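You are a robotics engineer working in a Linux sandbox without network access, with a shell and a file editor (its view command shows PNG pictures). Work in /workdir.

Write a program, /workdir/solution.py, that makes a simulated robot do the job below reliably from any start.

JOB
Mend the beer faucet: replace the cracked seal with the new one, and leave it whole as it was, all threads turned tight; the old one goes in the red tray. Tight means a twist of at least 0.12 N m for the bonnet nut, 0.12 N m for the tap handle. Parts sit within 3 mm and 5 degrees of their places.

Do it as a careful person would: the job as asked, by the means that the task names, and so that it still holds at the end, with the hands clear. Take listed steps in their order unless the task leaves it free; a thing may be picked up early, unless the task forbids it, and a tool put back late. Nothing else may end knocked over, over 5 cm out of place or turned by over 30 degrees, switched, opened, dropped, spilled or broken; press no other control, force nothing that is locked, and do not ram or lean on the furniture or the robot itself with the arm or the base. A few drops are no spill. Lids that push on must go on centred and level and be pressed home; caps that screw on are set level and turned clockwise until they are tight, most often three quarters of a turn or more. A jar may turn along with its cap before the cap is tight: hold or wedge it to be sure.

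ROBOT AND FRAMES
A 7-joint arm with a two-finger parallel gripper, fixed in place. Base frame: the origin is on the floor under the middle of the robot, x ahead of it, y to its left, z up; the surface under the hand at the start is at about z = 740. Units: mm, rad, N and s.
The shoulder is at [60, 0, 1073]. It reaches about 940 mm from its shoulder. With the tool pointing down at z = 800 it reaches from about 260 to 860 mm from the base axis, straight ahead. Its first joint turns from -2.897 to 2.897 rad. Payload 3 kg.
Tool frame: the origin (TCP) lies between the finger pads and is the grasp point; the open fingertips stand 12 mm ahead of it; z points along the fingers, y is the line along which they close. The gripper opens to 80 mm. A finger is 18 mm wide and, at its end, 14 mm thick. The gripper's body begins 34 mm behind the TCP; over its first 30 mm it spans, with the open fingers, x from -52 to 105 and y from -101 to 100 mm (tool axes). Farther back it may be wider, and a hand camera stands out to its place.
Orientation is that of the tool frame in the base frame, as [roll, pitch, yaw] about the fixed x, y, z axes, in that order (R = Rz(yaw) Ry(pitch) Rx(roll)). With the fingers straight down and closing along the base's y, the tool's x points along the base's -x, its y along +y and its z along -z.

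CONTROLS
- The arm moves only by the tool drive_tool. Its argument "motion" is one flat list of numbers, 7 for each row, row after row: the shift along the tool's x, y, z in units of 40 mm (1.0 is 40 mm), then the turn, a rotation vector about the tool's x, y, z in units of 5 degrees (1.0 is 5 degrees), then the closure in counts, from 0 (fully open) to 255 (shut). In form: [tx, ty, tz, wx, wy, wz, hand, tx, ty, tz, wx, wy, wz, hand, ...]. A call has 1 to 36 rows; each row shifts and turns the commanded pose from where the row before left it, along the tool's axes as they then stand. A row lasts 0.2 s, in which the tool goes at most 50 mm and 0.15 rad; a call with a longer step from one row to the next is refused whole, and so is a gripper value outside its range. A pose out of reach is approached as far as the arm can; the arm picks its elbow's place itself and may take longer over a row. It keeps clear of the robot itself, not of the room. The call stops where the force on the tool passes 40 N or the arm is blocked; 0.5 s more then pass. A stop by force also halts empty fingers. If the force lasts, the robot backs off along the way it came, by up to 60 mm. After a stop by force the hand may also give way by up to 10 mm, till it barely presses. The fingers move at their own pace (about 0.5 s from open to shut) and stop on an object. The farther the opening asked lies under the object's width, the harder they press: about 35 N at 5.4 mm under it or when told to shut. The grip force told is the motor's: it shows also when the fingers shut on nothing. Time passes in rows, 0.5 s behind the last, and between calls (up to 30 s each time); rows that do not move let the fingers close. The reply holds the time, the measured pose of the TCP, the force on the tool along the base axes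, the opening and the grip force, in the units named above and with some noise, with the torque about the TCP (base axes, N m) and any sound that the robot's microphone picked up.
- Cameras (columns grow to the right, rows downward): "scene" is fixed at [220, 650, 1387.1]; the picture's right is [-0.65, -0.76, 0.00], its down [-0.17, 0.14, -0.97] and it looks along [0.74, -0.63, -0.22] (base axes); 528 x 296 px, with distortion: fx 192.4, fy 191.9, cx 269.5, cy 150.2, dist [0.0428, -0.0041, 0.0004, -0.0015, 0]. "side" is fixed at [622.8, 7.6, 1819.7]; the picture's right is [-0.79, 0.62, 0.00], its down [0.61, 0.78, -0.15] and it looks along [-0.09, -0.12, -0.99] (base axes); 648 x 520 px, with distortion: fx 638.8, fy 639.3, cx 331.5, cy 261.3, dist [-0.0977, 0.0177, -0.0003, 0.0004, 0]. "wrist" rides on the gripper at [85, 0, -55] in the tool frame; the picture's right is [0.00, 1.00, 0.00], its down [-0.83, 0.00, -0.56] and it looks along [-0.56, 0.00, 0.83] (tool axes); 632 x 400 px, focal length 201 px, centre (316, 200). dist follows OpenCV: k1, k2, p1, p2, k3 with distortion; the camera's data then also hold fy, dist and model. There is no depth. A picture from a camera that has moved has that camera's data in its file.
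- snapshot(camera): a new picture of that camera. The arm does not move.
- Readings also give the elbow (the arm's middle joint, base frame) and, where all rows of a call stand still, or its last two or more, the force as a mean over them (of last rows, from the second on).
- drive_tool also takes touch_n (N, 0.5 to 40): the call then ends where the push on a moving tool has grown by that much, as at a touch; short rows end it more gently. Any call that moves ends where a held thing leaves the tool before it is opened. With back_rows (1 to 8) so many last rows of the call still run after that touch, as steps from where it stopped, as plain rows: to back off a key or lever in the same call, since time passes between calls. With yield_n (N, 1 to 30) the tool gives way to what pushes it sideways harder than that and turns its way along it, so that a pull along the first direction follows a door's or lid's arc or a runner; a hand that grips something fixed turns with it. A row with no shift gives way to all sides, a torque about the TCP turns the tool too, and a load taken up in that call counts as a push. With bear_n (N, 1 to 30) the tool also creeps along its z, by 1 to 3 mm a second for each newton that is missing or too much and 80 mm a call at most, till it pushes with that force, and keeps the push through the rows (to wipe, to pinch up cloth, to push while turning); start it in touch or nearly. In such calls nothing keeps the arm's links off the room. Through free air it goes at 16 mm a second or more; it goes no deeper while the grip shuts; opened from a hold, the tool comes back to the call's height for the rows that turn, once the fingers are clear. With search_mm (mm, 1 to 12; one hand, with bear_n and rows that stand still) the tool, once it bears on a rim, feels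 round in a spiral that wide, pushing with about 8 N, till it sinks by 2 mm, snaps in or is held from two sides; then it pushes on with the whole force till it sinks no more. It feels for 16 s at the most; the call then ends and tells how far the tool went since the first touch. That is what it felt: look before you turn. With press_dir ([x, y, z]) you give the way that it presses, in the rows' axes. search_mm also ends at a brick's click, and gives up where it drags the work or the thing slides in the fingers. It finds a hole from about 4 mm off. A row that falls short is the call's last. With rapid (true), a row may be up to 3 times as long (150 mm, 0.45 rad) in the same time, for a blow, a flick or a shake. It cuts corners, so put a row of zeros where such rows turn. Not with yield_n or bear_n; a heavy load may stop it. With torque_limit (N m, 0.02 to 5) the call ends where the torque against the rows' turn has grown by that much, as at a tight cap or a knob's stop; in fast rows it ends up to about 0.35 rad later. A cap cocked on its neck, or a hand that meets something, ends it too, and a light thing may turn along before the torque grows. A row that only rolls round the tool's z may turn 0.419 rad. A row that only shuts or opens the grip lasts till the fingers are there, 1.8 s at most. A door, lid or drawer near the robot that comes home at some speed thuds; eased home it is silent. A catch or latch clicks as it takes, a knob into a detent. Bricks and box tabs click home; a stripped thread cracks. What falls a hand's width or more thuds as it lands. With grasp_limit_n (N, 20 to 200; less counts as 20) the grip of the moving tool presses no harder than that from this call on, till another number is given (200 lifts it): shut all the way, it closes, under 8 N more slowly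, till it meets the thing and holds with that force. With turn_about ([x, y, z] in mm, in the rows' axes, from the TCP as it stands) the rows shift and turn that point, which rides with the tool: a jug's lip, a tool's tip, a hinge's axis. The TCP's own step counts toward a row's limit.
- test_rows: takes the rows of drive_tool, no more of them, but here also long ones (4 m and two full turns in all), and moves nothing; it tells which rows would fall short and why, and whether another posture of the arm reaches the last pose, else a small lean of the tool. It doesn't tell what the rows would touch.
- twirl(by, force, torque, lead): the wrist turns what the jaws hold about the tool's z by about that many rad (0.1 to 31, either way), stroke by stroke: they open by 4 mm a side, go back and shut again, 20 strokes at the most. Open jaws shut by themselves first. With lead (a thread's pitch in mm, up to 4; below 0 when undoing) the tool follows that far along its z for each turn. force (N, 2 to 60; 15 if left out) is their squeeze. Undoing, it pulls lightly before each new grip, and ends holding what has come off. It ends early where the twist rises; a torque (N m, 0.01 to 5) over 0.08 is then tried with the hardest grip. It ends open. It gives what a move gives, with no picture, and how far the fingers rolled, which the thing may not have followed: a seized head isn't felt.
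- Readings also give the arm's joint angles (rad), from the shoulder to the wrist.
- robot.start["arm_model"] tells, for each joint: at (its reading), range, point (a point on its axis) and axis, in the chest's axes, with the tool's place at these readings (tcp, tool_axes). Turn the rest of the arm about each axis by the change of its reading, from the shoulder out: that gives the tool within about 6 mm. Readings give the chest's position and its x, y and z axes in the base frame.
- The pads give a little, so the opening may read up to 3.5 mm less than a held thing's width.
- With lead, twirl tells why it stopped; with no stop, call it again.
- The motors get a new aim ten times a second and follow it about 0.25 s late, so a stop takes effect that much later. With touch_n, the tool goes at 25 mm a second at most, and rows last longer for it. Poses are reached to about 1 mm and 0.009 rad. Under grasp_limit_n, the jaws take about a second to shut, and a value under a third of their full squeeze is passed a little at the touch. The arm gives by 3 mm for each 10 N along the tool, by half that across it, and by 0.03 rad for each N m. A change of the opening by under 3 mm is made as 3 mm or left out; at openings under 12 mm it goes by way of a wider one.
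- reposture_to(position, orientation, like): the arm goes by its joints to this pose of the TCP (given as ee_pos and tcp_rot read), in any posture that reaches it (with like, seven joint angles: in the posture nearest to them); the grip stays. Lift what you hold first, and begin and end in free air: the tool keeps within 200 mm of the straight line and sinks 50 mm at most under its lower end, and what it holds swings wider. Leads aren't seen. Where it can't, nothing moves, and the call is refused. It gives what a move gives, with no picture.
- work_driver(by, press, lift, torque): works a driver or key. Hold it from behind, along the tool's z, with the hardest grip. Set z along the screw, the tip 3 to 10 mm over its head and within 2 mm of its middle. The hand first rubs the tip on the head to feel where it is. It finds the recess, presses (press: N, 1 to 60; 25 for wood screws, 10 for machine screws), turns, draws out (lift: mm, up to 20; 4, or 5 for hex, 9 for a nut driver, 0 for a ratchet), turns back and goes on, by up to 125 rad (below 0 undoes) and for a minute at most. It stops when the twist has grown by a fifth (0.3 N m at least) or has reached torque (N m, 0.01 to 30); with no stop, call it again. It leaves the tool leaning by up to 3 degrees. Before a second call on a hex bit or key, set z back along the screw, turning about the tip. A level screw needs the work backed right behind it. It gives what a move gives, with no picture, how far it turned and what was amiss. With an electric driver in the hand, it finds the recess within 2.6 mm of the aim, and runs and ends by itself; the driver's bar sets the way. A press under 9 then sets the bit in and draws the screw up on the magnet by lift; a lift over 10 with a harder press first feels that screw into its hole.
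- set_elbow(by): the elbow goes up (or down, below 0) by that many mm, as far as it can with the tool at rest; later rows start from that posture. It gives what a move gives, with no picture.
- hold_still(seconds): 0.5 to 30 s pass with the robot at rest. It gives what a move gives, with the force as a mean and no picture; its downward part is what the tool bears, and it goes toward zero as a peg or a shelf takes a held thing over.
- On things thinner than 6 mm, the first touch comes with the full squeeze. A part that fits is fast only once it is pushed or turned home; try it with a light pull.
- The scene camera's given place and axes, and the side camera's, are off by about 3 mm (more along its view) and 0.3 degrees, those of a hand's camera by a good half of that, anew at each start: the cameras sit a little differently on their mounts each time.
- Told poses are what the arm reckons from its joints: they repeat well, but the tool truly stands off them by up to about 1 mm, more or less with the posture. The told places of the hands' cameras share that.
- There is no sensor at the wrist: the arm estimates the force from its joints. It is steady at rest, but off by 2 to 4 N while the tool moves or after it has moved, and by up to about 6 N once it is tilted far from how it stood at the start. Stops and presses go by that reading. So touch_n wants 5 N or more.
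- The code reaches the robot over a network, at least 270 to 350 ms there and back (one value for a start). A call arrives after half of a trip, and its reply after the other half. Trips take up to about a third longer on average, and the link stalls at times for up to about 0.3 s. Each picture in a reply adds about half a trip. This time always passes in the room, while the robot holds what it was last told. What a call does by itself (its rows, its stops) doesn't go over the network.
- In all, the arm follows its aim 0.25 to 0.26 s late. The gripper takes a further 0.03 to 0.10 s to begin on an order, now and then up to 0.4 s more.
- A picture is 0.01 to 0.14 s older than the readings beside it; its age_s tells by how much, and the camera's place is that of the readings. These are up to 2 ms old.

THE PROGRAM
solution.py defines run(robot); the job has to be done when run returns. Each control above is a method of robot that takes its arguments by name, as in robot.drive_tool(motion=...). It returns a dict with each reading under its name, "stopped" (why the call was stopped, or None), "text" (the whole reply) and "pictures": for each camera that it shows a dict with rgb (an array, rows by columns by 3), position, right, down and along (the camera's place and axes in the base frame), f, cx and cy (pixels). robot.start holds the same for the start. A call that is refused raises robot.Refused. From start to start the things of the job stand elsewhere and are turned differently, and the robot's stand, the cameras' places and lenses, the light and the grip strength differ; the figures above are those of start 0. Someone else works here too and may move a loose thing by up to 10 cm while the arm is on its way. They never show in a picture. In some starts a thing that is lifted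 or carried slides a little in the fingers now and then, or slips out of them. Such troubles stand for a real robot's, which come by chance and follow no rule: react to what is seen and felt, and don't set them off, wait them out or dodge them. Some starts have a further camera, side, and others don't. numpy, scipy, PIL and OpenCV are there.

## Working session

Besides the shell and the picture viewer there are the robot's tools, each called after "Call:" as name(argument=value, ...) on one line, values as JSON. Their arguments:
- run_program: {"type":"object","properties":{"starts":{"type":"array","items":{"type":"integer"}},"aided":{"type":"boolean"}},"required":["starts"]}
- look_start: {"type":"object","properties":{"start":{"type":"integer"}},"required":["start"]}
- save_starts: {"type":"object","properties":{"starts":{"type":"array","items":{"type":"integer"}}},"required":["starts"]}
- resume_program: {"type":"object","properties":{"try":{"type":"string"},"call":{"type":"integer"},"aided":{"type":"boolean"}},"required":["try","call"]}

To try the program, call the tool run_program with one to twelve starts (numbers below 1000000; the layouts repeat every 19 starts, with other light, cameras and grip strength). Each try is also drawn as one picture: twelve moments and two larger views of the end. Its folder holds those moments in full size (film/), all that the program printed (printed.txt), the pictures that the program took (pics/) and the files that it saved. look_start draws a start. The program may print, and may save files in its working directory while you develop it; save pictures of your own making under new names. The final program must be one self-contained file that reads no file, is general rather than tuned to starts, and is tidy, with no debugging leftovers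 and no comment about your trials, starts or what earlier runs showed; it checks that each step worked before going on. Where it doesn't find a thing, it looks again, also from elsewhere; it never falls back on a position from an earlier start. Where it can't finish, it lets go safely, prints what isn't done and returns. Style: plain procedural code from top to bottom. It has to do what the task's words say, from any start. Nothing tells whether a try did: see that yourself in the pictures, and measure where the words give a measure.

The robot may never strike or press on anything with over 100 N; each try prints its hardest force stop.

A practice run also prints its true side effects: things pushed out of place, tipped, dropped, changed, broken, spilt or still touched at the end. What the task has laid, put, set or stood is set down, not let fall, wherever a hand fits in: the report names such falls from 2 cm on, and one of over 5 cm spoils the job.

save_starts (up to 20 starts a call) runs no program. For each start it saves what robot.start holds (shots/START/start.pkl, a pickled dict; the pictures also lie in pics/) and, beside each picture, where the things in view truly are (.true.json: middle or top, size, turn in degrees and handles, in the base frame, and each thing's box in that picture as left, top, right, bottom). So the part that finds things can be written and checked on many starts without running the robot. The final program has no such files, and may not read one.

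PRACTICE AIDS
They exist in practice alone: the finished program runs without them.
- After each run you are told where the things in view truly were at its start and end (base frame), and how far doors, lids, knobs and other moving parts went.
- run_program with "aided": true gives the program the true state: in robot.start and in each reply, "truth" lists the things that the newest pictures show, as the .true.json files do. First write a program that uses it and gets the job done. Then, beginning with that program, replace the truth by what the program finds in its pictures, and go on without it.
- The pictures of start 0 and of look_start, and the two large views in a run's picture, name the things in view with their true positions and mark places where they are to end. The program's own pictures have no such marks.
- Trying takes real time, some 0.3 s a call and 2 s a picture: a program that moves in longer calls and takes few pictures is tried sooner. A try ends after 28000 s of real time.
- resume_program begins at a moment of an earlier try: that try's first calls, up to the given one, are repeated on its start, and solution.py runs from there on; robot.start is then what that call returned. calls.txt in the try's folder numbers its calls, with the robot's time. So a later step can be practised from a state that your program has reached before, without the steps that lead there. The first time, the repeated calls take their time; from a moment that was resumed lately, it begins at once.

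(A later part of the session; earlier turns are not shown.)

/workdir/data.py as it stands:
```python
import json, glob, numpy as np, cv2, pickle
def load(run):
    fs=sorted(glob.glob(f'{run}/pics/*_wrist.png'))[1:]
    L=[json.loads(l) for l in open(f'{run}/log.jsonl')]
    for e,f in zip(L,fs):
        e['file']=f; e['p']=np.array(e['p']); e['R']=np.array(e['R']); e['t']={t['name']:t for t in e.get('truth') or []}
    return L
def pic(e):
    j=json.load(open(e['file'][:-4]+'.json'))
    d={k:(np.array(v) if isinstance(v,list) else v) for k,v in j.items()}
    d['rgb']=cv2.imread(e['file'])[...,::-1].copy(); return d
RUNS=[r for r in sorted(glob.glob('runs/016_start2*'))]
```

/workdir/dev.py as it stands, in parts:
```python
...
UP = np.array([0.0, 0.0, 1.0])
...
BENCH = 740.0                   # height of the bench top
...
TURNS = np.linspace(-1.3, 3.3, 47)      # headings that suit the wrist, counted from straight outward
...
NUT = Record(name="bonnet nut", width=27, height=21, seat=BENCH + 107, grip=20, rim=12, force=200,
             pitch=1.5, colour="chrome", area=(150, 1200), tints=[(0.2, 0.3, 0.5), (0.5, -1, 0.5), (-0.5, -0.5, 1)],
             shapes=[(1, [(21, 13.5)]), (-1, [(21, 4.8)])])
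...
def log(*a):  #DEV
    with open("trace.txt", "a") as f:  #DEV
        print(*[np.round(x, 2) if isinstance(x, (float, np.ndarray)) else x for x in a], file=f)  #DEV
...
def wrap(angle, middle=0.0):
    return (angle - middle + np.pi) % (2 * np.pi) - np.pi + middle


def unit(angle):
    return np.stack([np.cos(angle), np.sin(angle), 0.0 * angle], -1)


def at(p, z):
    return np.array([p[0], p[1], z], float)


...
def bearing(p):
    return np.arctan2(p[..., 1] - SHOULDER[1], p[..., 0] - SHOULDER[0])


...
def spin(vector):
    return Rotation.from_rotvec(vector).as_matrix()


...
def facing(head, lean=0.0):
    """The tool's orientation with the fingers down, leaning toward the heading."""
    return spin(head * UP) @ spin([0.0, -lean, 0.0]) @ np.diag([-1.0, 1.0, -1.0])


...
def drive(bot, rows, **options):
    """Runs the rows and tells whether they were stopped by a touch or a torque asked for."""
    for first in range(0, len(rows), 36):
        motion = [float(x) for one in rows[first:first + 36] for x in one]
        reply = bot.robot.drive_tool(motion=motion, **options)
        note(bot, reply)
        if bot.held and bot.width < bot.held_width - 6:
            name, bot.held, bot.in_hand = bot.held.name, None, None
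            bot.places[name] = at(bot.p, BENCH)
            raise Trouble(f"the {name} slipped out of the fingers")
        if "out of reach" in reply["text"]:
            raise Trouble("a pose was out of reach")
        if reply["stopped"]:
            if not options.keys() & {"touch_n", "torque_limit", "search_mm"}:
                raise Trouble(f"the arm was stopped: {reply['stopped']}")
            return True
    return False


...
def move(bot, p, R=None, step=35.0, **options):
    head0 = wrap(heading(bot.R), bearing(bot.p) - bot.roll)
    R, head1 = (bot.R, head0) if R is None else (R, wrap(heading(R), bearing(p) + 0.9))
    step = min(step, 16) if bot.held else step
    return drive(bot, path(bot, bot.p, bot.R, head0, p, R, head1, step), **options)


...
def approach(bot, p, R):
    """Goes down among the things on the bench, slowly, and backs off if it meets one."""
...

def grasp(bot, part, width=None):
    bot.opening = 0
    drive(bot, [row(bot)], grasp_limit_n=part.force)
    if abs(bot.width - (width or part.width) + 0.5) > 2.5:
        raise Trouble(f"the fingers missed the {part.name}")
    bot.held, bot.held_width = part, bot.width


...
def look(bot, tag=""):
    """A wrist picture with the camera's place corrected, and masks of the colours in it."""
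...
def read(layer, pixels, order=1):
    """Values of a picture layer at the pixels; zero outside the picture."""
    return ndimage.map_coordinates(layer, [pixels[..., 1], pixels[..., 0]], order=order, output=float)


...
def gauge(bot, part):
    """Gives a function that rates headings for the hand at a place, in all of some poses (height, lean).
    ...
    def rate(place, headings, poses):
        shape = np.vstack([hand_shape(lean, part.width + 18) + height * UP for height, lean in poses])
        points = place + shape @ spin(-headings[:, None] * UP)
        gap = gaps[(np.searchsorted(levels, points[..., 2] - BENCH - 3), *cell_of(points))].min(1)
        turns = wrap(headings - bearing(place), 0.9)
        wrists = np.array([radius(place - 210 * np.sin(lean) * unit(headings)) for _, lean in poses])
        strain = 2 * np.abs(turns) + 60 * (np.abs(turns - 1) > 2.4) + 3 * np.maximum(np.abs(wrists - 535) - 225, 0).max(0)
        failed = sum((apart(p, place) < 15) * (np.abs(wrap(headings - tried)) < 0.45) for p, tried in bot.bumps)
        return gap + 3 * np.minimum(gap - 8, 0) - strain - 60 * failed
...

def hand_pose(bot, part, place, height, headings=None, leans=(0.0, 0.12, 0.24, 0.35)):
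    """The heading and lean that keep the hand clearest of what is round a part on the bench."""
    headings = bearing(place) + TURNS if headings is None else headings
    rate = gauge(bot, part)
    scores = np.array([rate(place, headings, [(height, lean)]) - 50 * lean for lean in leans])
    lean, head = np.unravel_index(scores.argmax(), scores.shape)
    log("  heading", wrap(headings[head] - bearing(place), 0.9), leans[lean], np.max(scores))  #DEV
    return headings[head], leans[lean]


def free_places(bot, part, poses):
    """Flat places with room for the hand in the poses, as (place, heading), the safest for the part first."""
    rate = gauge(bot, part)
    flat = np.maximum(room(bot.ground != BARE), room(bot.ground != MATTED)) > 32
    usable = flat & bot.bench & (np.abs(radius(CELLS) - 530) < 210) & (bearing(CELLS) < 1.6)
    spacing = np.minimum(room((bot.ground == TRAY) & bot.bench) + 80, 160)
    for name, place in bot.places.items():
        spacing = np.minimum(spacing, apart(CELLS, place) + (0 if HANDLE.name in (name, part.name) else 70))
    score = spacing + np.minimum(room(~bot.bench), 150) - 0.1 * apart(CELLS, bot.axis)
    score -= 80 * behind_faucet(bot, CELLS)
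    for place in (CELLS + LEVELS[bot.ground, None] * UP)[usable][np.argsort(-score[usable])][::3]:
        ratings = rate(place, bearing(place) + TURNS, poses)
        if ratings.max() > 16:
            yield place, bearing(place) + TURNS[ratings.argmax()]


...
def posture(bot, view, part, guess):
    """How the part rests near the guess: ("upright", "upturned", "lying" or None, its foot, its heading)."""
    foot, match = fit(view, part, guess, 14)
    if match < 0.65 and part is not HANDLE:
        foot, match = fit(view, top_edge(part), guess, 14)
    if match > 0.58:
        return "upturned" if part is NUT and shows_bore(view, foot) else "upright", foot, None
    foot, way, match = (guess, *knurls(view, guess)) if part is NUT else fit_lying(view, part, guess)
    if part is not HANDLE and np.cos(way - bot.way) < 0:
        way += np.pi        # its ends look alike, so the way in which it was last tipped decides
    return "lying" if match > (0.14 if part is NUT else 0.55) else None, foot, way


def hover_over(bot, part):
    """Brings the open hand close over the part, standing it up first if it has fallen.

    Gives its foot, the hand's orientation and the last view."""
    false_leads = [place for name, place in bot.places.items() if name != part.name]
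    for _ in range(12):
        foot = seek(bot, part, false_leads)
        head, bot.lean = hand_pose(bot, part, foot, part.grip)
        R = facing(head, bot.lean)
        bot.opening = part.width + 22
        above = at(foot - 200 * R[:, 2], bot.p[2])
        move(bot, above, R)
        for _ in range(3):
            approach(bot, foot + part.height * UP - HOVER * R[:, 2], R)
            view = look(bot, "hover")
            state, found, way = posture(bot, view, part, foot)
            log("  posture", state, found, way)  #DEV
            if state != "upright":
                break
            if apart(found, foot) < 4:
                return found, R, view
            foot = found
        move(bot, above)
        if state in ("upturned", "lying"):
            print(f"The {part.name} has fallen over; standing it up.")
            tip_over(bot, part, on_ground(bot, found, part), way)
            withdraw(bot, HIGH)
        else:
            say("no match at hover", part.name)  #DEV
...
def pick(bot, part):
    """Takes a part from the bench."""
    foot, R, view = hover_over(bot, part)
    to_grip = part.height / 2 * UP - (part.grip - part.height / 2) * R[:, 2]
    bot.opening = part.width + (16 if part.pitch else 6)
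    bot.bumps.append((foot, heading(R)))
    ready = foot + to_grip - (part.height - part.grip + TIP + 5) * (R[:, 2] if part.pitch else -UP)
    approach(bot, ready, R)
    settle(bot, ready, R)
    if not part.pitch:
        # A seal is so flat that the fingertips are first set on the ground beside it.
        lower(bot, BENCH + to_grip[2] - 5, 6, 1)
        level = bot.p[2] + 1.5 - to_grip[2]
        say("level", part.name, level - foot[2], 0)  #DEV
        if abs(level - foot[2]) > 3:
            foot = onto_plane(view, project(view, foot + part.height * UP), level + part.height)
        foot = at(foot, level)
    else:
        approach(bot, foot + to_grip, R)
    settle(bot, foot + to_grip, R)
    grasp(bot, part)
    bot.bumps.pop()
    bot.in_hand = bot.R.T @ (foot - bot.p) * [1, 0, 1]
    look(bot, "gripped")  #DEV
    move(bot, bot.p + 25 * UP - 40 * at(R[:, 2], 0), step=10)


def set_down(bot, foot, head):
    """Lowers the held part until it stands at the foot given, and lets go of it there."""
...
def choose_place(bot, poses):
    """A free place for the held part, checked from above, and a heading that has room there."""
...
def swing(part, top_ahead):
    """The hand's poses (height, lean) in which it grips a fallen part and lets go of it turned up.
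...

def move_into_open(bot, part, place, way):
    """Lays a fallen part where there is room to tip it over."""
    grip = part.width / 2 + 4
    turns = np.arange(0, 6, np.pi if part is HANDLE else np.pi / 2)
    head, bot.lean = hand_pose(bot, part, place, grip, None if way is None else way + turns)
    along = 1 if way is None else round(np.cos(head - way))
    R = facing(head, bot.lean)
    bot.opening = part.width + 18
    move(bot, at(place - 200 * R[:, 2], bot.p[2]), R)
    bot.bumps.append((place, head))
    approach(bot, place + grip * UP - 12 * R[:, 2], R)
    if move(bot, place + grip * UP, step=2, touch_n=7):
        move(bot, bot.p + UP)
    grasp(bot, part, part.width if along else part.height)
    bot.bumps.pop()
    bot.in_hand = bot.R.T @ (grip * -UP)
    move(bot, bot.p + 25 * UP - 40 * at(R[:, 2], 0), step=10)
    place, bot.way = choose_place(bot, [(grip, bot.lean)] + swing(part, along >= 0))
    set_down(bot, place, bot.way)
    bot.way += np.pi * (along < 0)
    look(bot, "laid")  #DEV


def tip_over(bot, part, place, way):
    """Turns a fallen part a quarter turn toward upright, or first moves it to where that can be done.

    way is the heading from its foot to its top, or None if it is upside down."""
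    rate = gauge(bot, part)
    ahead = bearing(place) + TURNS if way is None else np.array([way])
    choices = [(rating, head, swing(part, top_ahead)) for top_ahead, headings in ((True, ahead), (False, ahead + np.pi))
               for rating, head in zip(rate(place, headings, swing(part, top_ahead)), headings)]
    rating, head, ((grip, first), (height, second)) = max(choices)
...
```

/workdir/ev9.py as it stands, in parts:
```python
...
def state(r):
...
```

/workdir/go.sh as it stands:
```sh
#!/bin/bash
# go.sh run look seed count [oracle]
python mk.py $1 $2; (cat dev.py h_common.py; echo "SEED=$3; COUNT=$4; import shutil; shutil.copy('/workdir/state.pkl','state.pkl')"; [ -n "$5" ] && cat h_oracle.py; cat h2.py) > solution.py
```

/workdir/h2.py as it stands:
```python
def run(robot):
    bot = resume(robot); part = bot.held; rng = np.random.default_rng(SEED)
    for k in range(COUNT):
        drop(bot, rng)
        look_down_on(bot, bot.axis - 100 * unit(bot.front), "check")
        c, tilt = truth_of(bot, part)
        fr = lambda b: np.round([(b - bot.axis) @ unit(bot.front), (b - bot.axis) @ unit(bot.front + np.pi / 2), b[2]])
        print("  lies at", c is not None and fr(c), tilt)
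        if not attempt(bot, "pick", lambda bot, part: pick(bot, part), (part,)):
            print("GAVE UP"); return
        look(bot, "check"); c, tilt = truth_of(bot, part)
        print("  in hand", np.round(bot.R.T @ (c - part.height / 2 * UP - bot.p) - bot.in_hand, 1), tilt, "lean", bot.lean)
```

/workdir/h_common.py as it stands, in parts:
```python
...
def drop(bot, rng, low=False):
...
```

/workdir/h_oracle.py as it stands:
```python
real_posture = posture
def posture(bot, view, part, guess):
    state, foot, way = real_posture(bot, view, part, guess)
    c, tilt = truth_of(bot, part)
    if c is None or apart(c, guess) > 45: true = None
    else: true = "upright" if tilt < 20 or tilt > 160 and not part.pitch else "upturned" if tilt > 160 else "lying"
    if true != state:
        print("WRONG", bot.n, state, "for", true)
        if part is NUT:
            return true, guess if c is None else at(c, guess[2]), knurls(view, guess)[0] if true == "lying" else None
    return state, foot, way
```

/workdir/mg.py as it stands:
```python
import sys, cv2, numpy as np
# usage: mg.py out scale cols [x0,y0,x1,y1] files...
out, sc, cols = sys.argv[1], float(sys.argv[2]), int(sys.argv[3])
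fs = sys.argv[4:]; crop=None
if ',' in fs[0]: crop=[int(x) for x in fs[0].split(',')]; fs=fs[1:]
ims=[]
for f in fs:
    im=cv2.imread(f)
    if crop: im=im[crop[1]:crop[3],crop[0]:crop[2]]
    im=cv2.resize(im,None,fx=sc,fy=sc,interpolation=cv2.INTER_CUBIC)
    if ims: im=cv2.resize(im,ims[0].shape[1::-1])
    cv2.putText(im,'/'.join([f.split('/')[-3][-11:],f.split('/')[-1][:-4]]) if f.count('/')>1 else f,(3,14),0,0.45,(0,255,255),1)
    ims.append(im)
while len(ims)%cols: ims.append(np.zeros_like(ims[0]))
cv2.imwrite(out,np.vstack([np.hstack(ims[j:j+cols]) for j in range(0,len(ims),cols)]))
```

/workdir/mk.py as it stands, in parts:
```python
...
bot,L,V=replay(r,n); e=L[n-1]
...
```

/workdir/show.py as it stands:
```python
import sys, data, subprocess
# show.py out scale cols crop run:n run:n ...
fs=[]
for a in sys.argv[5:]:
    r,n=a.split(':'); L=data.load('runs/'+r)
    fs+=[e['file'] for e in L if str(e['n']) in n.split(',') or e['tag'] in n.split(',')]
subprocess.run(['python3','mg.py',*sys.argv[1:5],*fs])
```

Call:
resume_program(try="027_start228", call=226, aided=true)

```text
start 228: the program ran to its end; ended at 698 s after 147 calls; force stops 0; side effects: faucet old seal was dropped, not set down; picture: runs/036_start228/film.png
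truly, at the start (base frame, mm): new seal middle [702.0, 25.0, 750.0], turned 121.0 degrees; bonnet nut middle [647.0, -138.0, 857.0], turned -135.0 degrees; tap handle middle [647.0, -138.0, 923.0], turned -135.0 degrees; faucet scrap top [460.0, -269.0, 744.0], turned -135.0 degrees
truly, at the end (base frame, mm): new seal middle [702.0, 25.0, 750.0], turned 121.0 degrees; bonnet nut middle [779.0, -11.0, 756.0], turned 53.0 degrees; tap handle middle [547.0, -67.0, 781.0], turned 98.0 degrees; cracked seal middle [694.0, -70.0, 749.0], turned 102.0 degrees; faucet scrap top [460.0, -269.0, 744.0], turned -135.0 degrees; red tray middle [460.0, -269.0, 752.0], turned -135.0 degrees; table football ball middle [536.0, -371.0, 761.0], turned 125.0 degrees; odds dish middle [536.0, -371.0, 749.0], turned -145.0 degrees; beer faucet middle [630.0, -156.0, 819.0], turned -135.0 degrees
DROP from [ 45.  77. 927.]
  lies at [-20.  81. 749.] 90
WRONG 4 None for lying
no match at hover cracked seal
Trying to pick: the cracked seal was not found.
WRONG 15 None for lying
no match at hover cracked seal
Trying to pick: the cracked seal was not found.
WRONG 25 None for lying
no match at hover cracked seal
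Trying to pick: the cracked seal was not found.
WRONG 35 None for lying
no match at hover cracked seal
Trying to pick: the cracked seal was not found.
WRONG 47 None for lying
no match at hover cracked seal
Trying to pick: the cracked seal was not found.
GAVE UP
```

```bash
cd /workdir && python show.py v/a.png 4 3 241,115,391,265 036_start228:3,4,15; grep -A7 -E "LOOK (3|4) " runs/036_start228/trace.txt | cut -c1-220; grep -A140 "LOOK 4 " runs/036_start228/trace.txt | grep fit | awk '{print $NF}' | tr '\n' ' '
```

```text
  LOOK 3 high new seal [702.0, 25.0, 750.0] 0; bonnet nut [779.0, -11.0, 756.0] 0; tap handle [547.0, -67.0, 781.0] 0; cracked seal [694.0, -70.0, 749.0] 90;
  blob cracked seal [692.56 -69.55 744.8 ] 160.82 0.93
  heading 0.7 0.0 -61.18
    t400.4 p[692.2, -69.3, 990.2] r[-3.14, 0.004, -2.545] F[0.3, -0.2, -0.8] Tz0.15 w40.1 q7 -0.637 
    t409.7 p[691.4, -69.7, 779.8] r[-3.141, 0.002, -2.555] F[-0.3, -0.3, 1.5] Tz0.19 w40.1 q7 -0.562 
  LOOK 4 hover new seal [702.0, 25.0, 750.0] 0; bonnet nut [779.0, -11.0, 756.0] 0; tap handle [547.0, -67.0, 781.0] 0; cracked seal [694.0, -70.0, 749.0] 90;
  fit cracked seal [700.95 -66.18 740.  ] off [8.39 3.37] dz -0.64 match 0.43
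  fit cracked seal [689.73 -71.39 740.  ] off [-2.83 -1.85] dz -0.01 match 0.2
  fit cracked seal [705.98 -67.08 740.  ] off [13.42  2.47] dz -0.18 match 0.27
  fit cracked seal [689.73 -71.47 740.  ] off [-2.84 -1.93] dz -0.02 match 0.27
  fit cracked seal [695.48 -70.21 740.  ] off [ 2.92 -0.66] dz 0.05 match 0.43
  fit cracked seal [685.91 -76.26 740.  ] off [-6.66 -6.71] dz 0.03 match 0.12
  fit cracked seal [695.3 -69.9 740. ] off [ 2.73 -0.35] dz 0.11 match 0.5
0.43 0.2 0.27 0.27 0.43 0.12 0.5 0.13 0.5 0.21 0.34 0.23 0.24 0.19 0.2 0.21 0.33 0.15 0.41 0.16 0.31 0.26 0.36 0.18 0.3 0.19 0.24 0.21 0.17 0.16 0.19 0.13 0.14 0.17 0.2 0.17 0.21 0.19 0.25 0.18 0.37 0.22 0.43 0.12 0.54 0.17 0.52 0.22 0.38 0.21 0.26 0.17 0.24 0.19 0.29 0.18 0.41 0.16 0.29 0.26 0.32 0.12 0.3 0.15 0.24 0.19 0.19 0.16 0.14 0.15 0.14 0.13 0.2 0.15 0.23 0.19 0.29 0.24 0.33 0.16 0.41 0.14 0.43 0.18 0.43 0.16 0.48 0.18 0.54 0.17 0.54 0.21 0.48 0.17 0.48 0.17 0.52 0.19 0.45 0.18 0.43 0.16 0.45 0.14 0.49 0.17 0.5 0.13 0.54 0.21 0.48 0.15 0.52 0.17 0.5 0.19 
```

View /workdir/v/a.png

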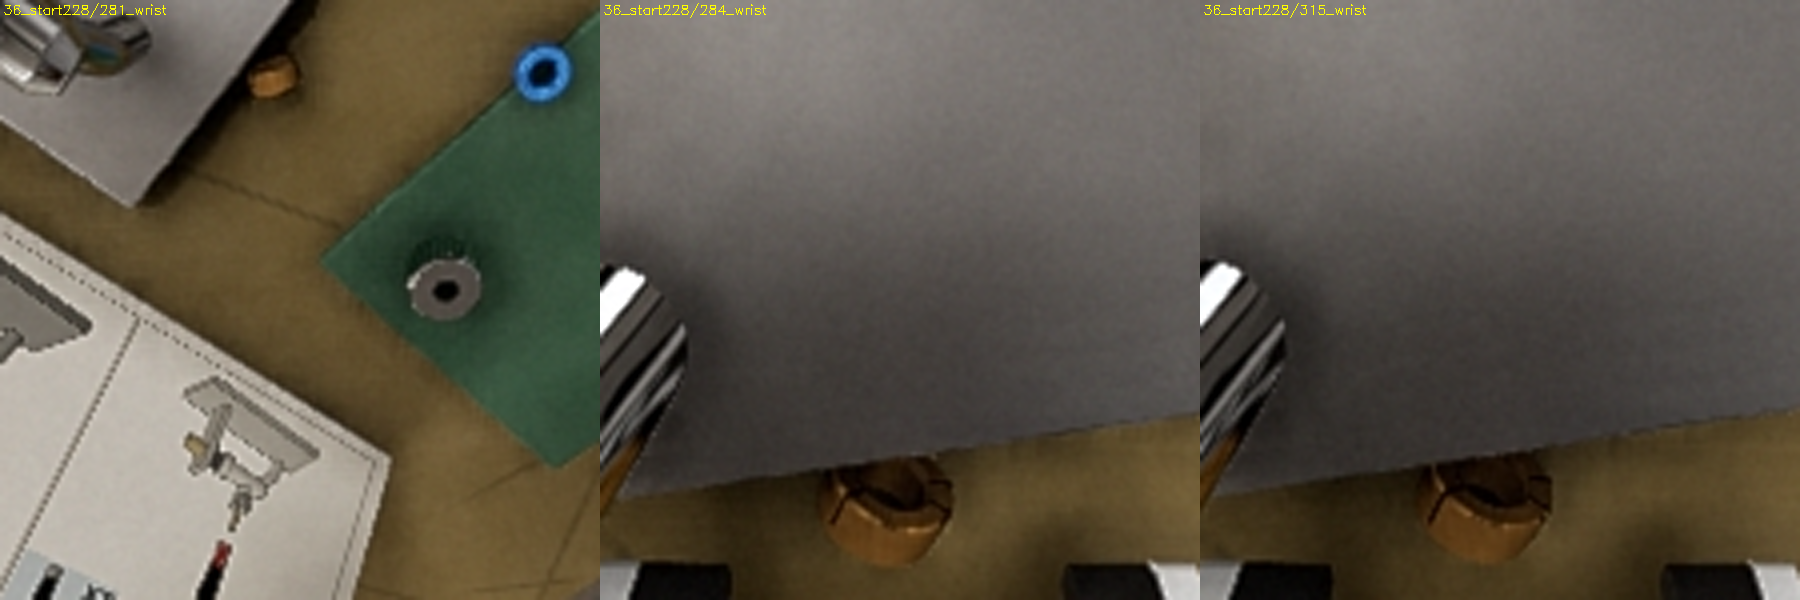

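```bash
cd /workdir && python - <<'EOF'
s=open('dev.py').read()
s=s.replace('''match > (0.14 if part is NUT else 0.55) else None''','''match > (0.14 if part is NUT else 0.46) else None''')
open('dev.py','w').write(s)
s=open('h2.py').read()
s=s.replace("        drop(bot, rng)\n","""        if k or bot.width < 50: drop(bot, rng)
        else: bot.held, bot.in_hand, bot.opening = None, None, 60; bot.places[part.name] = at(bot.p, BENCH)
""")
open('h2.py','w').write(s)
EOF
./go.sh 027_start228 20 4 6 o; sed -n 226,236p runs/036_start228/calls.txt | cut -c1-100
```

```text
tray cracked seal CALL 226 375.6 s snapshot {'new seal': array([702.,  25., 740.]), 'bonnet nut': array([779., -11., 740.]), 'tap handle': array([547., -67., 740.])}
226 375.6 s snapshot
227 384.3 s drive_tool
228 385.6 s drive_tool
229 386.0 s snapshot
230 389.9 s drive_tool
231 391.4 s drive_tool
232 393.1 s drive_tool
233 394.8 s drive_tool
234 395.2 s snapshot
235 397.3 s drive_tool
236 397.7 s snapshot
```

Call:
resume_program(try="036_start228", call=232, aided=true)

```text
start 228: the program ran to its end; ended at 683 s after 114 calls; force stops 0; side effects: faucet old seal was dropped, not set down; picture: runs/037_start228/film.png
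truly, at the start (base frame, mm): new seal middle [702.0, 25.0, 750.0], turned 121.0 degrees; bonnet nut middle [647.0, -138.0, 857.0], turned -135.0 degrees; tap handle middle [647.0, -138.0, 923.0], turned -135.0 degrees; faucet scrap top [460.0, -269.0, 744.0], turned -135.0 degrees
truly, at the end (base frame, mm): new seal middle [702.0, 25.0, 750.0], turned 121.0 degrees; bonnet nut middle [779.0, -11.0, 756.0], turned 53.0 degrees; tap handle middle [547.0, -67.0, 781.0], turned 98.0 degrees; faucet scrap top [460.0, -269.0, 744.0], turned -135.0 degrees; table football ball middle [536.0, -371.0, 761.0], turned 125.0 degrees; red tray middle [460.0, -269.0, 752.0], turned -135.0 degrees; odds dish middle [536.0, -371.0, 749.0], turned -145.0 degrees; beer faucet middle [630.0, -156.0, 819.0], turned -135.0 degrees; faucet leaflet middle [810.0, -251.0, 873.0], turned -134.0 degrees
  lies at [-20.  81. 749.] 90
WRONG 3 None for lying
no match at hover cracked seal
Trying to pick: the cracked seal was not found.
WRONG 14 None for lying
no match at hover cracked seal
Trying to pick: the cracked seal was not found.
The cracked seal has fallen over; standing it up.
Trying to pick: the hand met something on its way down.
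The cracked seal has fallen over; standing it up.
Trying to pick: the fingers missed the cracked seal.
WRONG 29 None for lying
no match at hover cracked seal
WRONG 36 lying for None
The cracked seal has fallen over; standing it up.
Trying to pick: the hand met something on its way down.
GAVE UP
```

```bash
cd /workdir && grep -vE "^  fit" runs/037_start228/trace.txt | sed -E 's/(new seal|bonnet nut|tap handle) \[[^;]*;//g' | awk '/LOOK 2[2-9] /{f=1} f' | sed -n 1,50p | cut -c1-170; for n in 3 14; do awk "/LOOK $n /{f=1} /posture/{if(f)exit} f" runs/037_start228/trace.txt | grep fit | awk '{print $NF}' | sort -n | tail -1; done; python show.py v/a.png 2 4 191,100,441,350 037_start228:hover
```

```text
  LOOK 22 high    cracked seal [694.0, -70.0, 749.0] 90;
  blob cracked seal [690.5  -76.22 744.8 ] 69.94 0.43
    t516.5 p[377.9, -291.6, 987.0] r[3.135, 0.005, 2.409] F[0.3, -0.6, 1.2] Tz0.11 w79.6 q7 0.021 
  LOOK 23 high    cracked seal [694.0, -70.0, 749.0] 90;
## TROUBLE the cracked seal was not found
    t518.6 p[378.6, -291.6, 987.0] r[3.138, 0.002, 2.409] F[0.0, 0.1, 0.6] Tz0.12 w79.6 q7 0.024 
    t519.7 p[378.9, -291.9, 990.5] r[3.138, 0.003, 2.409] F[-1.1, -1.0, -0.2] Tz0.08 w79.6 q7 0.026 
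    t523.2 p[692.7, -70.7, 989.0] r[-3.138, -0.009, 3.032] F[-0.4, 1.9, 0.0] Tz0.21 w79.6 q7 0.045 
  LOOK 24 high    cracked seal [694.0, -70.0, 749.0] 90;
  blob cracked seal [693.07 -69.66 744.8 ] 173.39 0.95
  heading 0.7 0.0 -70.65
    t526.5 p[693.0, -69.9, 988.8] r[-3.14, 0.005, -2.55] F[-0.6, -0.2, 0.9] Tz0.19 w39.8 q7 -0.635 
    t535.7 p[693.3, -68.7, 780.3] r[-3.14, 0.005, -2.555] F[0.2, -0.6, 2.4] Tz0.12 w39.8 q7 -0.567 
  LOOK 25 hover    cracked seal [694.0, -70.0, 749.0] 90;
  posture lying [695.41 -69.82 740.  ] 0.13
    t540.0 p[693.7, -70.2, 989.1] r[3.133, 0.004, -2.555] F[0.2, -0.5, 1.2] Tz0.18 w39.8 q7 -0.641 
  swing -121.27 3.38 0.43
  heading 0.24 0.12 -88.17
    t542.2 p[672.4, -73.0, 989.1] r[-3.136, 0.124, -3.014] F[1.7, 0.7, 0.1] Tz0.19 w35.7 q7 -0.234 
    t552.5 p[693.2, -69.6, 768.8] r[3.138, 0.119, -3.013] F[0.8, -0.5, 2.8] Tz0.13 w35.7 q7 -0.162 stopped in row 7: the force on the tool changed by as much as was asked
    t554.8 p[671.7, -72.7, 989.0] r[3.14, 0.117, -3.011] F[0.3, 0.0, 0.1] Tz0.03 w35.7 q7 -0.237 
## TROUBLE the hand met something on its way down
    t556.1 p[671.9, -72.7, 988.6] r[3.14, 0.115, -3.011] F[0.2, -0.1, 0.2] Tz0.04 w51.7 q7 -0.237 
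    t557.2 p[671.9, -72.7, 989.9] r[3.14, 0.115, -3.011] F[0.3, 0.7, -0.3] Tz0.09 w51.7 q7 -0.237 
    t558.3 p[671.4, -72.8, 989.7] r[-3.138, 0.0, -3.011] F[2.3, 0.4, 1.5] Tz0.15 w51.7 q7 -0.201 
    t559.6 p[693.7, -69.7, 990.4] r[3.14, -0.002, 3.03] F[-0.8, -0.9, 1.2] Tz0.12 w79.9 q7 0.045 
  LOOK 26 high    cracked seal [694.0, -70.0, 749.0] 90;
  blob cracked seal [692.78 -68.43 744.8 ] 138.96 0.91
  heading 0.7 0.0 -70.65
    t562.7 p[692.7, -68.8, 991.0] r[3.142, 0.002, -2.541] F[0.5, 0.1, 1.0] Tz0.15 w40.5 q7 -0.642 
    t572.0 p[693.4, -68.4, 780.2] r[3.14, 0.002, -2.555] F[0.4, -0.6, 1.1] Tz0.2 w40.5 q7 -0.555 
  LOOK 27 hover    cracked seal [694.0, -70.0, 749.0] 90;
  posture lying [695.52 -69.86 740.  ] 6.41
    t576.5 p[692.2, -67.9, 989.5] r[3.14, 0.002, -2.555] F[0.6, 0.8, 0.0] Tz0.15 w40.5 q7 -0.627 
  swing -121.27 3.38 0.43
  heading 3.38 0.0 -98.64
    t581.7 p[696.2, -69.4, 990.2] r[3.14, -0.004, 0.134] F[-0.3, -0.5, 0.3] Tz0.07 w36.4 q7 -3.19 
    t591.6 p[694.3, -70.2, 767.5] r[3.136, 0.001, 0.129] F[-3.2, -1.0, 9.0] Tz0.01 w36.4 q7 -3.035 
    t593.2 p[694.4, -70.1, 767.5] r[3.131, 0.002, 0.129] F[0.4, -1.4, 0.5] Tz0.19 w36.4 q7 -3.03 stopped in row 3: the force on the tool changed by as much as was asked; 
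    t594.3 p[694.3, -70.5, 767.6] r[-3.142, 0.002, 0.127] F[0.3, -0.6, 2.4] Tz0.15 w36.4 q7 -3.039 
    t596.4 p[694.6, -70.4, 770.3] r[3.14, -0.002, 0.127] F[0.0, -0.4, 4.8] Tz0.15 w0.3 q7 -3.037 
## TROUBLE the fingers missed the cracked seal
    t598.1 p[694.4, -70.3, 770.2] r[3.14, 0.0, 0.127] F[1.2, 0.7, 0.1] Tz0.1 w16.3 q7 -3.039 
    t601.2 p[694.3, -70.1, 988.2] r[3.14, 0.0, 0.127] F[0.1, -0.6, -0.2] Tz0.06 w16.3 q7 -3.185 
    t602.8 p[695.4, -70.0, 989.7] r[3.14, 0.0, 0.127] F[-0.9, 0.5, -0.8] Tz0.14 w79.6 q7 -3.185 
    t608.4 p[692.6, -68.2, 990.0] r[-3.142, -0.005, 3.032] F[-0.1, -0.9, 0.7] Tz0.17 w79.6 q7 0.04 
  LOOK 28 high    cracked seal [694.0, -70.0, 749.0] 90;
  blob cracked seal [692.17 -67.92 744.8 ] 152.63 0.97
  heading 0.7 0.0 -70.65
    t611.7 p[692.5, -68.7, 990.4] r[-3.14, 0.0, -2.539] F[0.4, -1.3, 0.7] Tz0.15 w39.8 q7 -0.648 
0.44
0.46Traceback (most recent call last):
  File "/workdir/show.py", line 6, in <module>
    fs+=[e['file'] for e in L if str(e['n']) in n.split(',') or e['tag'] in n.split(',')]
         ~^^^^^^^^
KeyError: 'file'
```

View /workdir/v/a.png

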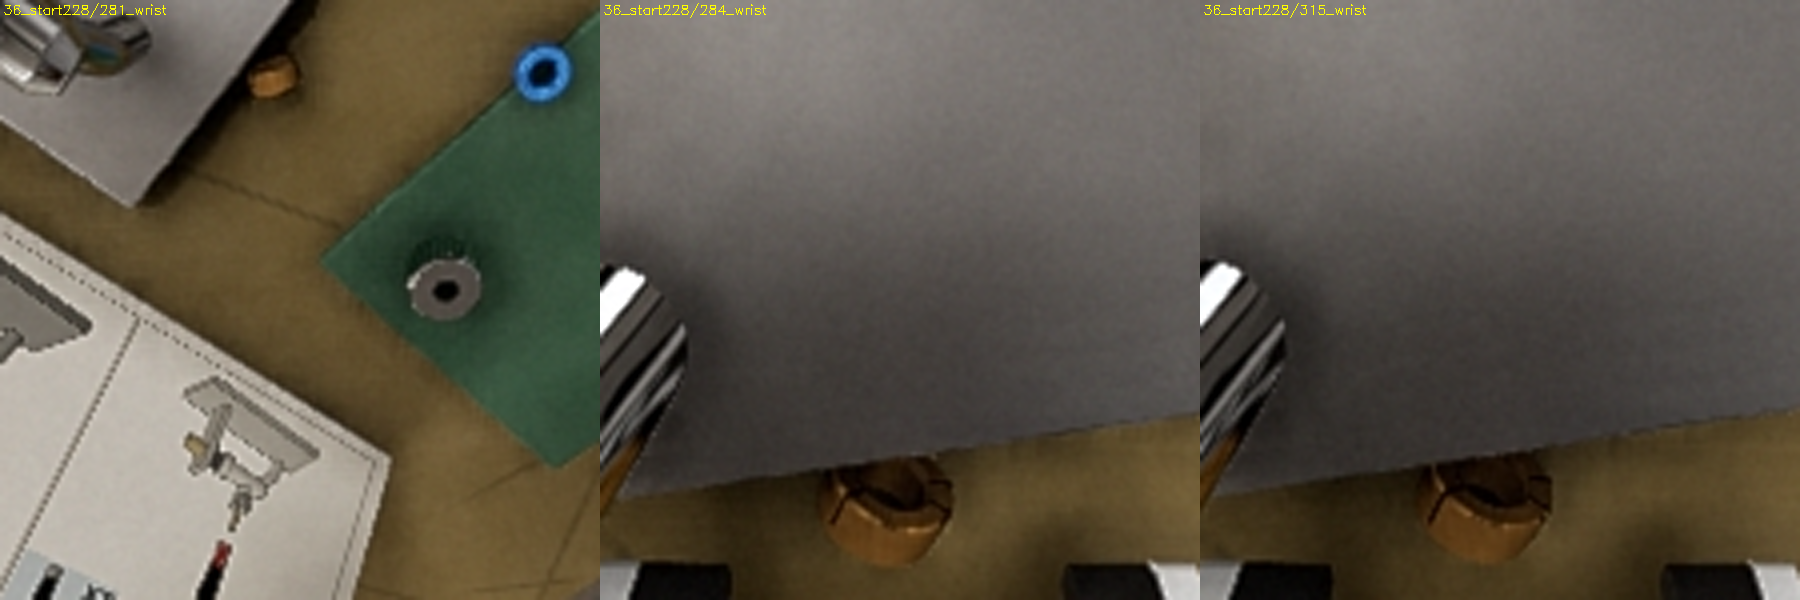

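```bash
cd /workdir && python - <<'EOF'
s=open('dev.py').read()
def rep(a,b,n=1):
    global s
    assert s.count(a)==n,(a,s.count(a))
    s=s.replace(a,b)
rep("bot.width < bot.held_width - 6","bot.width < 0.56 * bot.held_width")
rep('''def grasp(bot, part, width=None):''','''def grasp(bot, part, slack=2.5):''')
rep('''abs(bot.width - (width or part.width) + 0.5) > 2.5''','''abs(bot.width - part.width + 0.5) > slack''')
a=s.index("def hand_pose"); b=s.index("def free_places")
s=s[:a]+'''def hand_pose(bot, part, place, height, way=None, leans=(0.0, 0.12, 0.24, 0.35)):
    """The heading, lean and offset that keep the hand clearest of what is round a part on the bench.

    For a part that lies along a way, headings that grip it across that way are preferred."""
    headings = bearing(place) + TURNS if way is None else way + np.arange(0, 6.2, np.pi / 24)
    askew = 0 if way is None else 1.5 * part.height * np.abs(np.sin(headings - way))
    rate = gauge(bot, part)
    choices = [(rating - 50 * lean - 1.6 * abs(offset), head, lean, offset) for lean in leans for offset in (0, -5, 5)
               for rating, head in zip(rate(place + offset * unit(headings), headings, [(height, lean)]) - askew, headings)]
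    score, head, lean, offset = max(choices)
    log("  heading", wrap(head - bearing(place), 0.9), lean, offset, score)  #DEV
    return head, lean, offset * unit(head)


'''+s[b:]
rep('''        points = place + shape @ spin(-headings[:, None] * UP)''','''        points = place[..., None, :] + shape @ spin(-headings[:, None] * UP)''')
rep('''        head, bot.lean = hand_pose(bot, part, foot, part.grip)
''','''        head, bot.lean, offset = hand_pose(bot, part, foot, part.grip)
''')
rep('''                return found, R, view''','''                return found, R, offset, view''')
rep('''    Gives its foot, the hand's orientation and the last view."""''','''    Gives its foot, the hand's orientation and offset for gripping it, and the last view."""''')
rep('''    foot, R, view = hover_over(bot, part)
    to_grip = part.height / 2 * UP''','''    foot, R, offset, view = hover_over(bot, part)
    to_grip = offset + part.height / 2 * UP''')
a=s.index("def move_into_open"); b=s.index("def tip_over")
s=s[:a]+'''def move_into_open(bot, part, place, way):
    """Lays a fallen part where there is room to tip it over."""
    grip = part.width / 2 + 4
    head, bot.lean, offset = hand_pose(bot, part, place, grip, way)
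    top_ahead = way is None or np.cos(head - way) > 0
    R, goal = facing(head, bot.lean), place + offset + grip * UP
    bot.opening = part.width + 16
    move(bot, at(goal - 200 * R[:, 2], bot.p[2]), R)
    bot.bumps.append((place, head))
    approach(bot, goal - 16 * R[:, 2], R)
    if move(bot, goal, step=2, touch_n=7):
        move(bot, bot.p + UP)
    grasp(bot, part, slack=11)
    bot.bumps.pop()
    bot.in_hand = bot.R.T @ (place - bot.p)
    move(bot, bot.p + 25 * UP - 40 * at(R[:, 2], 0), step=10)
    place, head = choose_place(bot, [(grip, bot.lean)] + swing(part, top_ahead))
    set_down(bot, place, head)
    bot.way = head if top_ahead else head + np.pi
    look(bot, "laid")  #DEV


'''+s[b:]
open('dev.py','w').write(s)
s=open('data.py').read()
s=s.replace("fs=sorted(glob.glob(f'{run}/pics/*_wrist.png'))[1:]\n    L=[json.loads(l) for l in open(f'{run}/log.jsonl')]","L=[json.loads(l) for l in open(f'{run}/log.jsonl')]\n    fs=sorted(glob.glob(f'{run}/pics/*_wrist.png'),key=lambda f:int(f.split('/')[-1].split('_')[0]))\n    fs=fs[1:] if len(fs)>len(L) else fs")
open('data.py','w').write(s)
EOF
ls runs/037_start228/pics/*wrist.png | wc -l; wc -l runs/037_start228/log.jsonl; ./go.sh 027_start228 20 4 6 o
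```

```text
36
36 runs/037_start228/log.jsonl
tray cracked seal CALL 226 375.6 s snapshot {'new seal': array([702.,  25., 740.]), 'bonnet nut': array([779., -11., 740.]), 'tap handle': array([547., -67., 740.])}
```

Call:
resume_program(try="036_start228", call=232, aided=true)

```text
start 228: the program ran to its end; ended at 659 s after 99 calls; force stops 0; side effects: faucet old seal was dropped, not set down; picture: runs/038_start228/film.png
truly, at the start (base frame, mm): new seal middle [702.0, 25.0, 750.0], turned 121.0 degrees; bonnet nut middle [647.0, -138.0, 857.0], turned -135.0 degrees; tap handle middle [647.0, -138.0, 923.0], turned -135.0 degrees; faucet scrap top [460.0, -269.0, 744.0], turned -135.0 degrees
truly, at the end (base frame, mm): new seal middle [702.0, 25.0, 750.0], turned 121.0 degrees; bonnet nut middle [779.0, -11.0, 756.0], turned 53.0 degrees; tap handle middle [547.0, -67.0, 781.0], turned 98.0 degrees; faucet scrap top [460.0, -269.0, 744.0], turned -135.0 degrees; table football ball middle [536.0, -371.0, 761.0], turned 125.0 degrees; red tray middle [460.0, -269.0, 752.0], turned -135.0 degrees; odds dish middle [536.0, -371.0, 749.0], turned -145.0 degrees; beer faucet middle [629.0, -155.0, 819.0], turned -135.0 degrees; faucet leaflet middle [810.0, -251.0, 873.0], turned -134.0 degrees
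  lies at [-20.  81. 749.] 90
The cracked seal has fallen over; standing it up.
Trying to pick: the fingers missed the cracked seal.
The cracked seal has fallen over; standing it up.
Trying to pick: the fingers missed the cracked seal.
The cracked seal has fallen over; standing it up.
Trying to pick: the fingers missed the cracked seal.
WRONG 9 None for lying
no match at hover cracked seal
no match at hover cracked seal
Trying to pick: the cracked seal was not found.
WRONG 26 lying for None
The cracked seal has fallen over; standing it up.
Trying to pick: the hand met something on its way down.
GAVE UP
```

```bash
cd /workdir && grep -vE "^  fit" runs/038_start228/trace.txt | sed -E 's/(new seal|bonnet nut|tap handle) \[[^;]*;//g' | sed -n 4,52p | cut -c1-150; python show.py v/a.png 2 4 191,100,441,350 038_start228:hover,26; python - <<'EOF'
import pickle; S=pickle.load(open('/workdir/state.pkl','rb')); print(S['axis'],S['front'])
EOF
```

```text
    t397.3 p[692.9, -61.7, 989.3] r[3.138, -0.007, 3.047] F[0.0, 0.0, -0.5] Tz0.07 w79.9 q7 0.03 
  LOOK 2 high    cracked seal [694.0, -70.0, 749.0] 90;
  blob cracked seal [692.56 -69.75 744.8 ] 158.99 0.92
  heading 0.7 0.0 0 -70.65
    t400.5 p[693.0, -69.1, 990.5] r[-3.142, 0.004, -2.552] F[0.4, 0.3, -0.5] Tz0.16 w40.1 q7 -0.63 
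    t409.8 p[691.9, -70.1, 779.4] r[3.14, 0.001, -2.555] F[-0.5, -0.5, 1.1] Tz0.19 w40.1 q7 -0.565 
  LOOK 3 hover    cracked seal [694.0, -70.0, 749.0] 90;
  posture lying [695.71 -69.87 740.  ] 6.33
    t414.1 p[692.7, -69.2, 989.3] r[3.14, 0.0, -2.553] F[1.1, 0.1, -0.2] Tz0.07 w40.1 q7 -0.632 
  swing -98.48 3.3 0.43
  heading 0.68 0.0 0 -67.14
    t416.1 p[695.8, -70.2, 989.4] r[3.14, -0.002, -2.562] F[1.0, -1.8, 1.4] Tz0.19 w34.0 q7 -0.623 
    t425.8 p[697.2, -70.6, 768.8] r[3.141, -0.002, -2.571] F[-0.9, -0.1, 0.5] Tz0.11 w34.0 q7 -0.541 
    t427.4 p[696.7, -70.6, 767.5] r[3.141, -0.002, -2.571] F[-0.1, -0.1, 0.5] Tz0.0 w34.0 q7 -0.541 stopped in row 3: the force on the tool changed by
    t428.5 p[696.8, -70.8, 768.8] r[3.141, -0.002, -2.571] F[-0.3, -0.3, 1.3] Tz0.03 w34.0 q7 -0.541 
    t430.6 p[697.3, -71.5, 770.4] r[-3.14, 0.002, -2.571] F[1.1, 0.4, 4.5] Tz0.13 w0.0 q7 -0.541 
## TROUBLE the fingers missed the cracked seal
    t432.1 p[697.0, -71.5, 770.3] r[3.141, 0.0, -2.571] F[0.6, 0.1, 0.4] Tz0.16 w16.0 q7 -0.543 
    t435.2 p[695.3, -69.8, 988.6] r[3.141, 0.0, -2.571] F[0.4, -0.3, 0.9] Tz0.11 w16.0 q7 -0.613 
    t436.7 p[695.5, -69.8, 990.0] r[3.141, -0.002, -2.571] F[0.9, -0.1, -0.8] Tz0.08 w79.9 q7 -0.613 
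    t438.6 p[693.4, -69.3, 989.6] r[3.14, 0.003, 3.028] F[0.3, -0.8, -0.3] Tz0.1 w79.9 q7 0.044 
  LOOK 4 high    cracked seal [697.0, -71.0, 749.0] 90;
  blob cracked seal [695.21 -70.33 744.8 ] 146.19 0.93
  heading 1.5 0.0 5 -80.24
    t443.1 p[694.5, -70.8, 990.1] r[-3.141, -0.001, -1.75] F[-0.6, -1.5, 0.2] Tz-0.07 w40.5 q7 -1.41 
    t452.4 p[695.7, -70.7, 780.1] r[3.142, 0.0, -1.754] F[-0.2, 0.4, 0.8] Tz0.16 w40.5 q7 -1.306 
  LOOK 5 hover    cracked seal [697.0, -71.0, 749.0] 90;
  posture lying [697.52 -70.13 740.  ] 0.39
    t456.8 p[695.1, -70.5, 988.6] r[3.14, 0.0, -1.754] F[-0.8, -0.8, -0.5] Tz0.14 w40.5 q7 -1.398 
  swing -236.73 0.5 -0.77
  heading 3.38 0.0 -5 -87.12
    t460.7 p[702.4, -69.2, 989.2] r[3.136, -0.007, 0.131] F[1.7, 0.4, 0.4] Tz0.12 w34.3 q7 -3.189 
    t470.4 p[701.0, -68.3, 768.6] r[-3.141, 0.002, 0.131] F[-0.6, 0.5, 1.6] Tz0.01 w34.3 q7 -3.054 
    t472.0 p[701.3, -69.5, 767.6] r[-3.141, 0.002, 0.129] F[-0.1, 0.5, 1.3] Tz-0.02 w34.3 q7 -3.054 stopped in row 3: the force on the tool changed by
    t473.1 p[701.3, -69.8, 768.8] r[-3.141, 0.0, 0.129] F[1.5, -0.3, 1.6] Tz-0.08 w34.3 q7 -3.056 
    t475.1 p[702.1, -69.0, 770.2] r[3.14, 0.007, 0.129] F[0.0, -1.3, 4.9] Tz0.02 w0.0 q7 -3.056 
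## TROUBLE the fingers missed the cracked seal
    t476.8 p[701.9, -68.9, 770.2] r[-3.141, 0.009, 0.129] F[0.2, -0.6, -0.1] Tz0.0 w16.0 q7 -3.058 
    t479.8 p[700.8, -70.4, 988.2] r[-3.138, -0.004, 0.129] F[-0.6, -1.3, -0.2] Tz0.1 w16.0 q7 -3.194 
    t481.4 p[700.6, -70.0, 990.3] r[-3.139, -0.004, 0.129] F[-0.1, -0.8, 0.3] Tz0.04 w79.9 q7 -3.194 
    t487.1 p[695.9, -70.2, 990.0] r[3.141, 0.002, 3.03] F[-0.2, 0.1, -0.3] Tz0.16 w79.9 q7 0.035 
  LOOK 6 high    cracked seal [697.0, -69.0, 749.0] 90;
  blob cracked seal [696.58 -68.08 744.8 ] 170.63 0.93
  heading 0.1 0.0 0 -81.89
    t489.6 p[695.9, -67.8, 989.8] r[-3.141, 0.002, 3.133] F[0.3, -0.4, 0.0] Tz0.09 w56.1 q7 -0.059 
    t498.8 p[696.0, -67.5, 780.7] r[-3.141, 0.002, 3.134] F[0.1, -1.0, 1.5] Tz0.19 w40.1 q7 -0.01 
  LOOK 7 hover    cracked seal [697.0, -69.0, 749.0] 90;
  posture lying [698.53 -70.5  740.  ] 0.17
    t503.1 p[697.9, -68.5, 990.1] r[-3.141, 0.002, 3.134] F[0.7, 0.5, -1.2] Tz0.23 w40.1 q7 -0.058 
[ 647.8 -138.8    0. ] -0.8309007517105723
```

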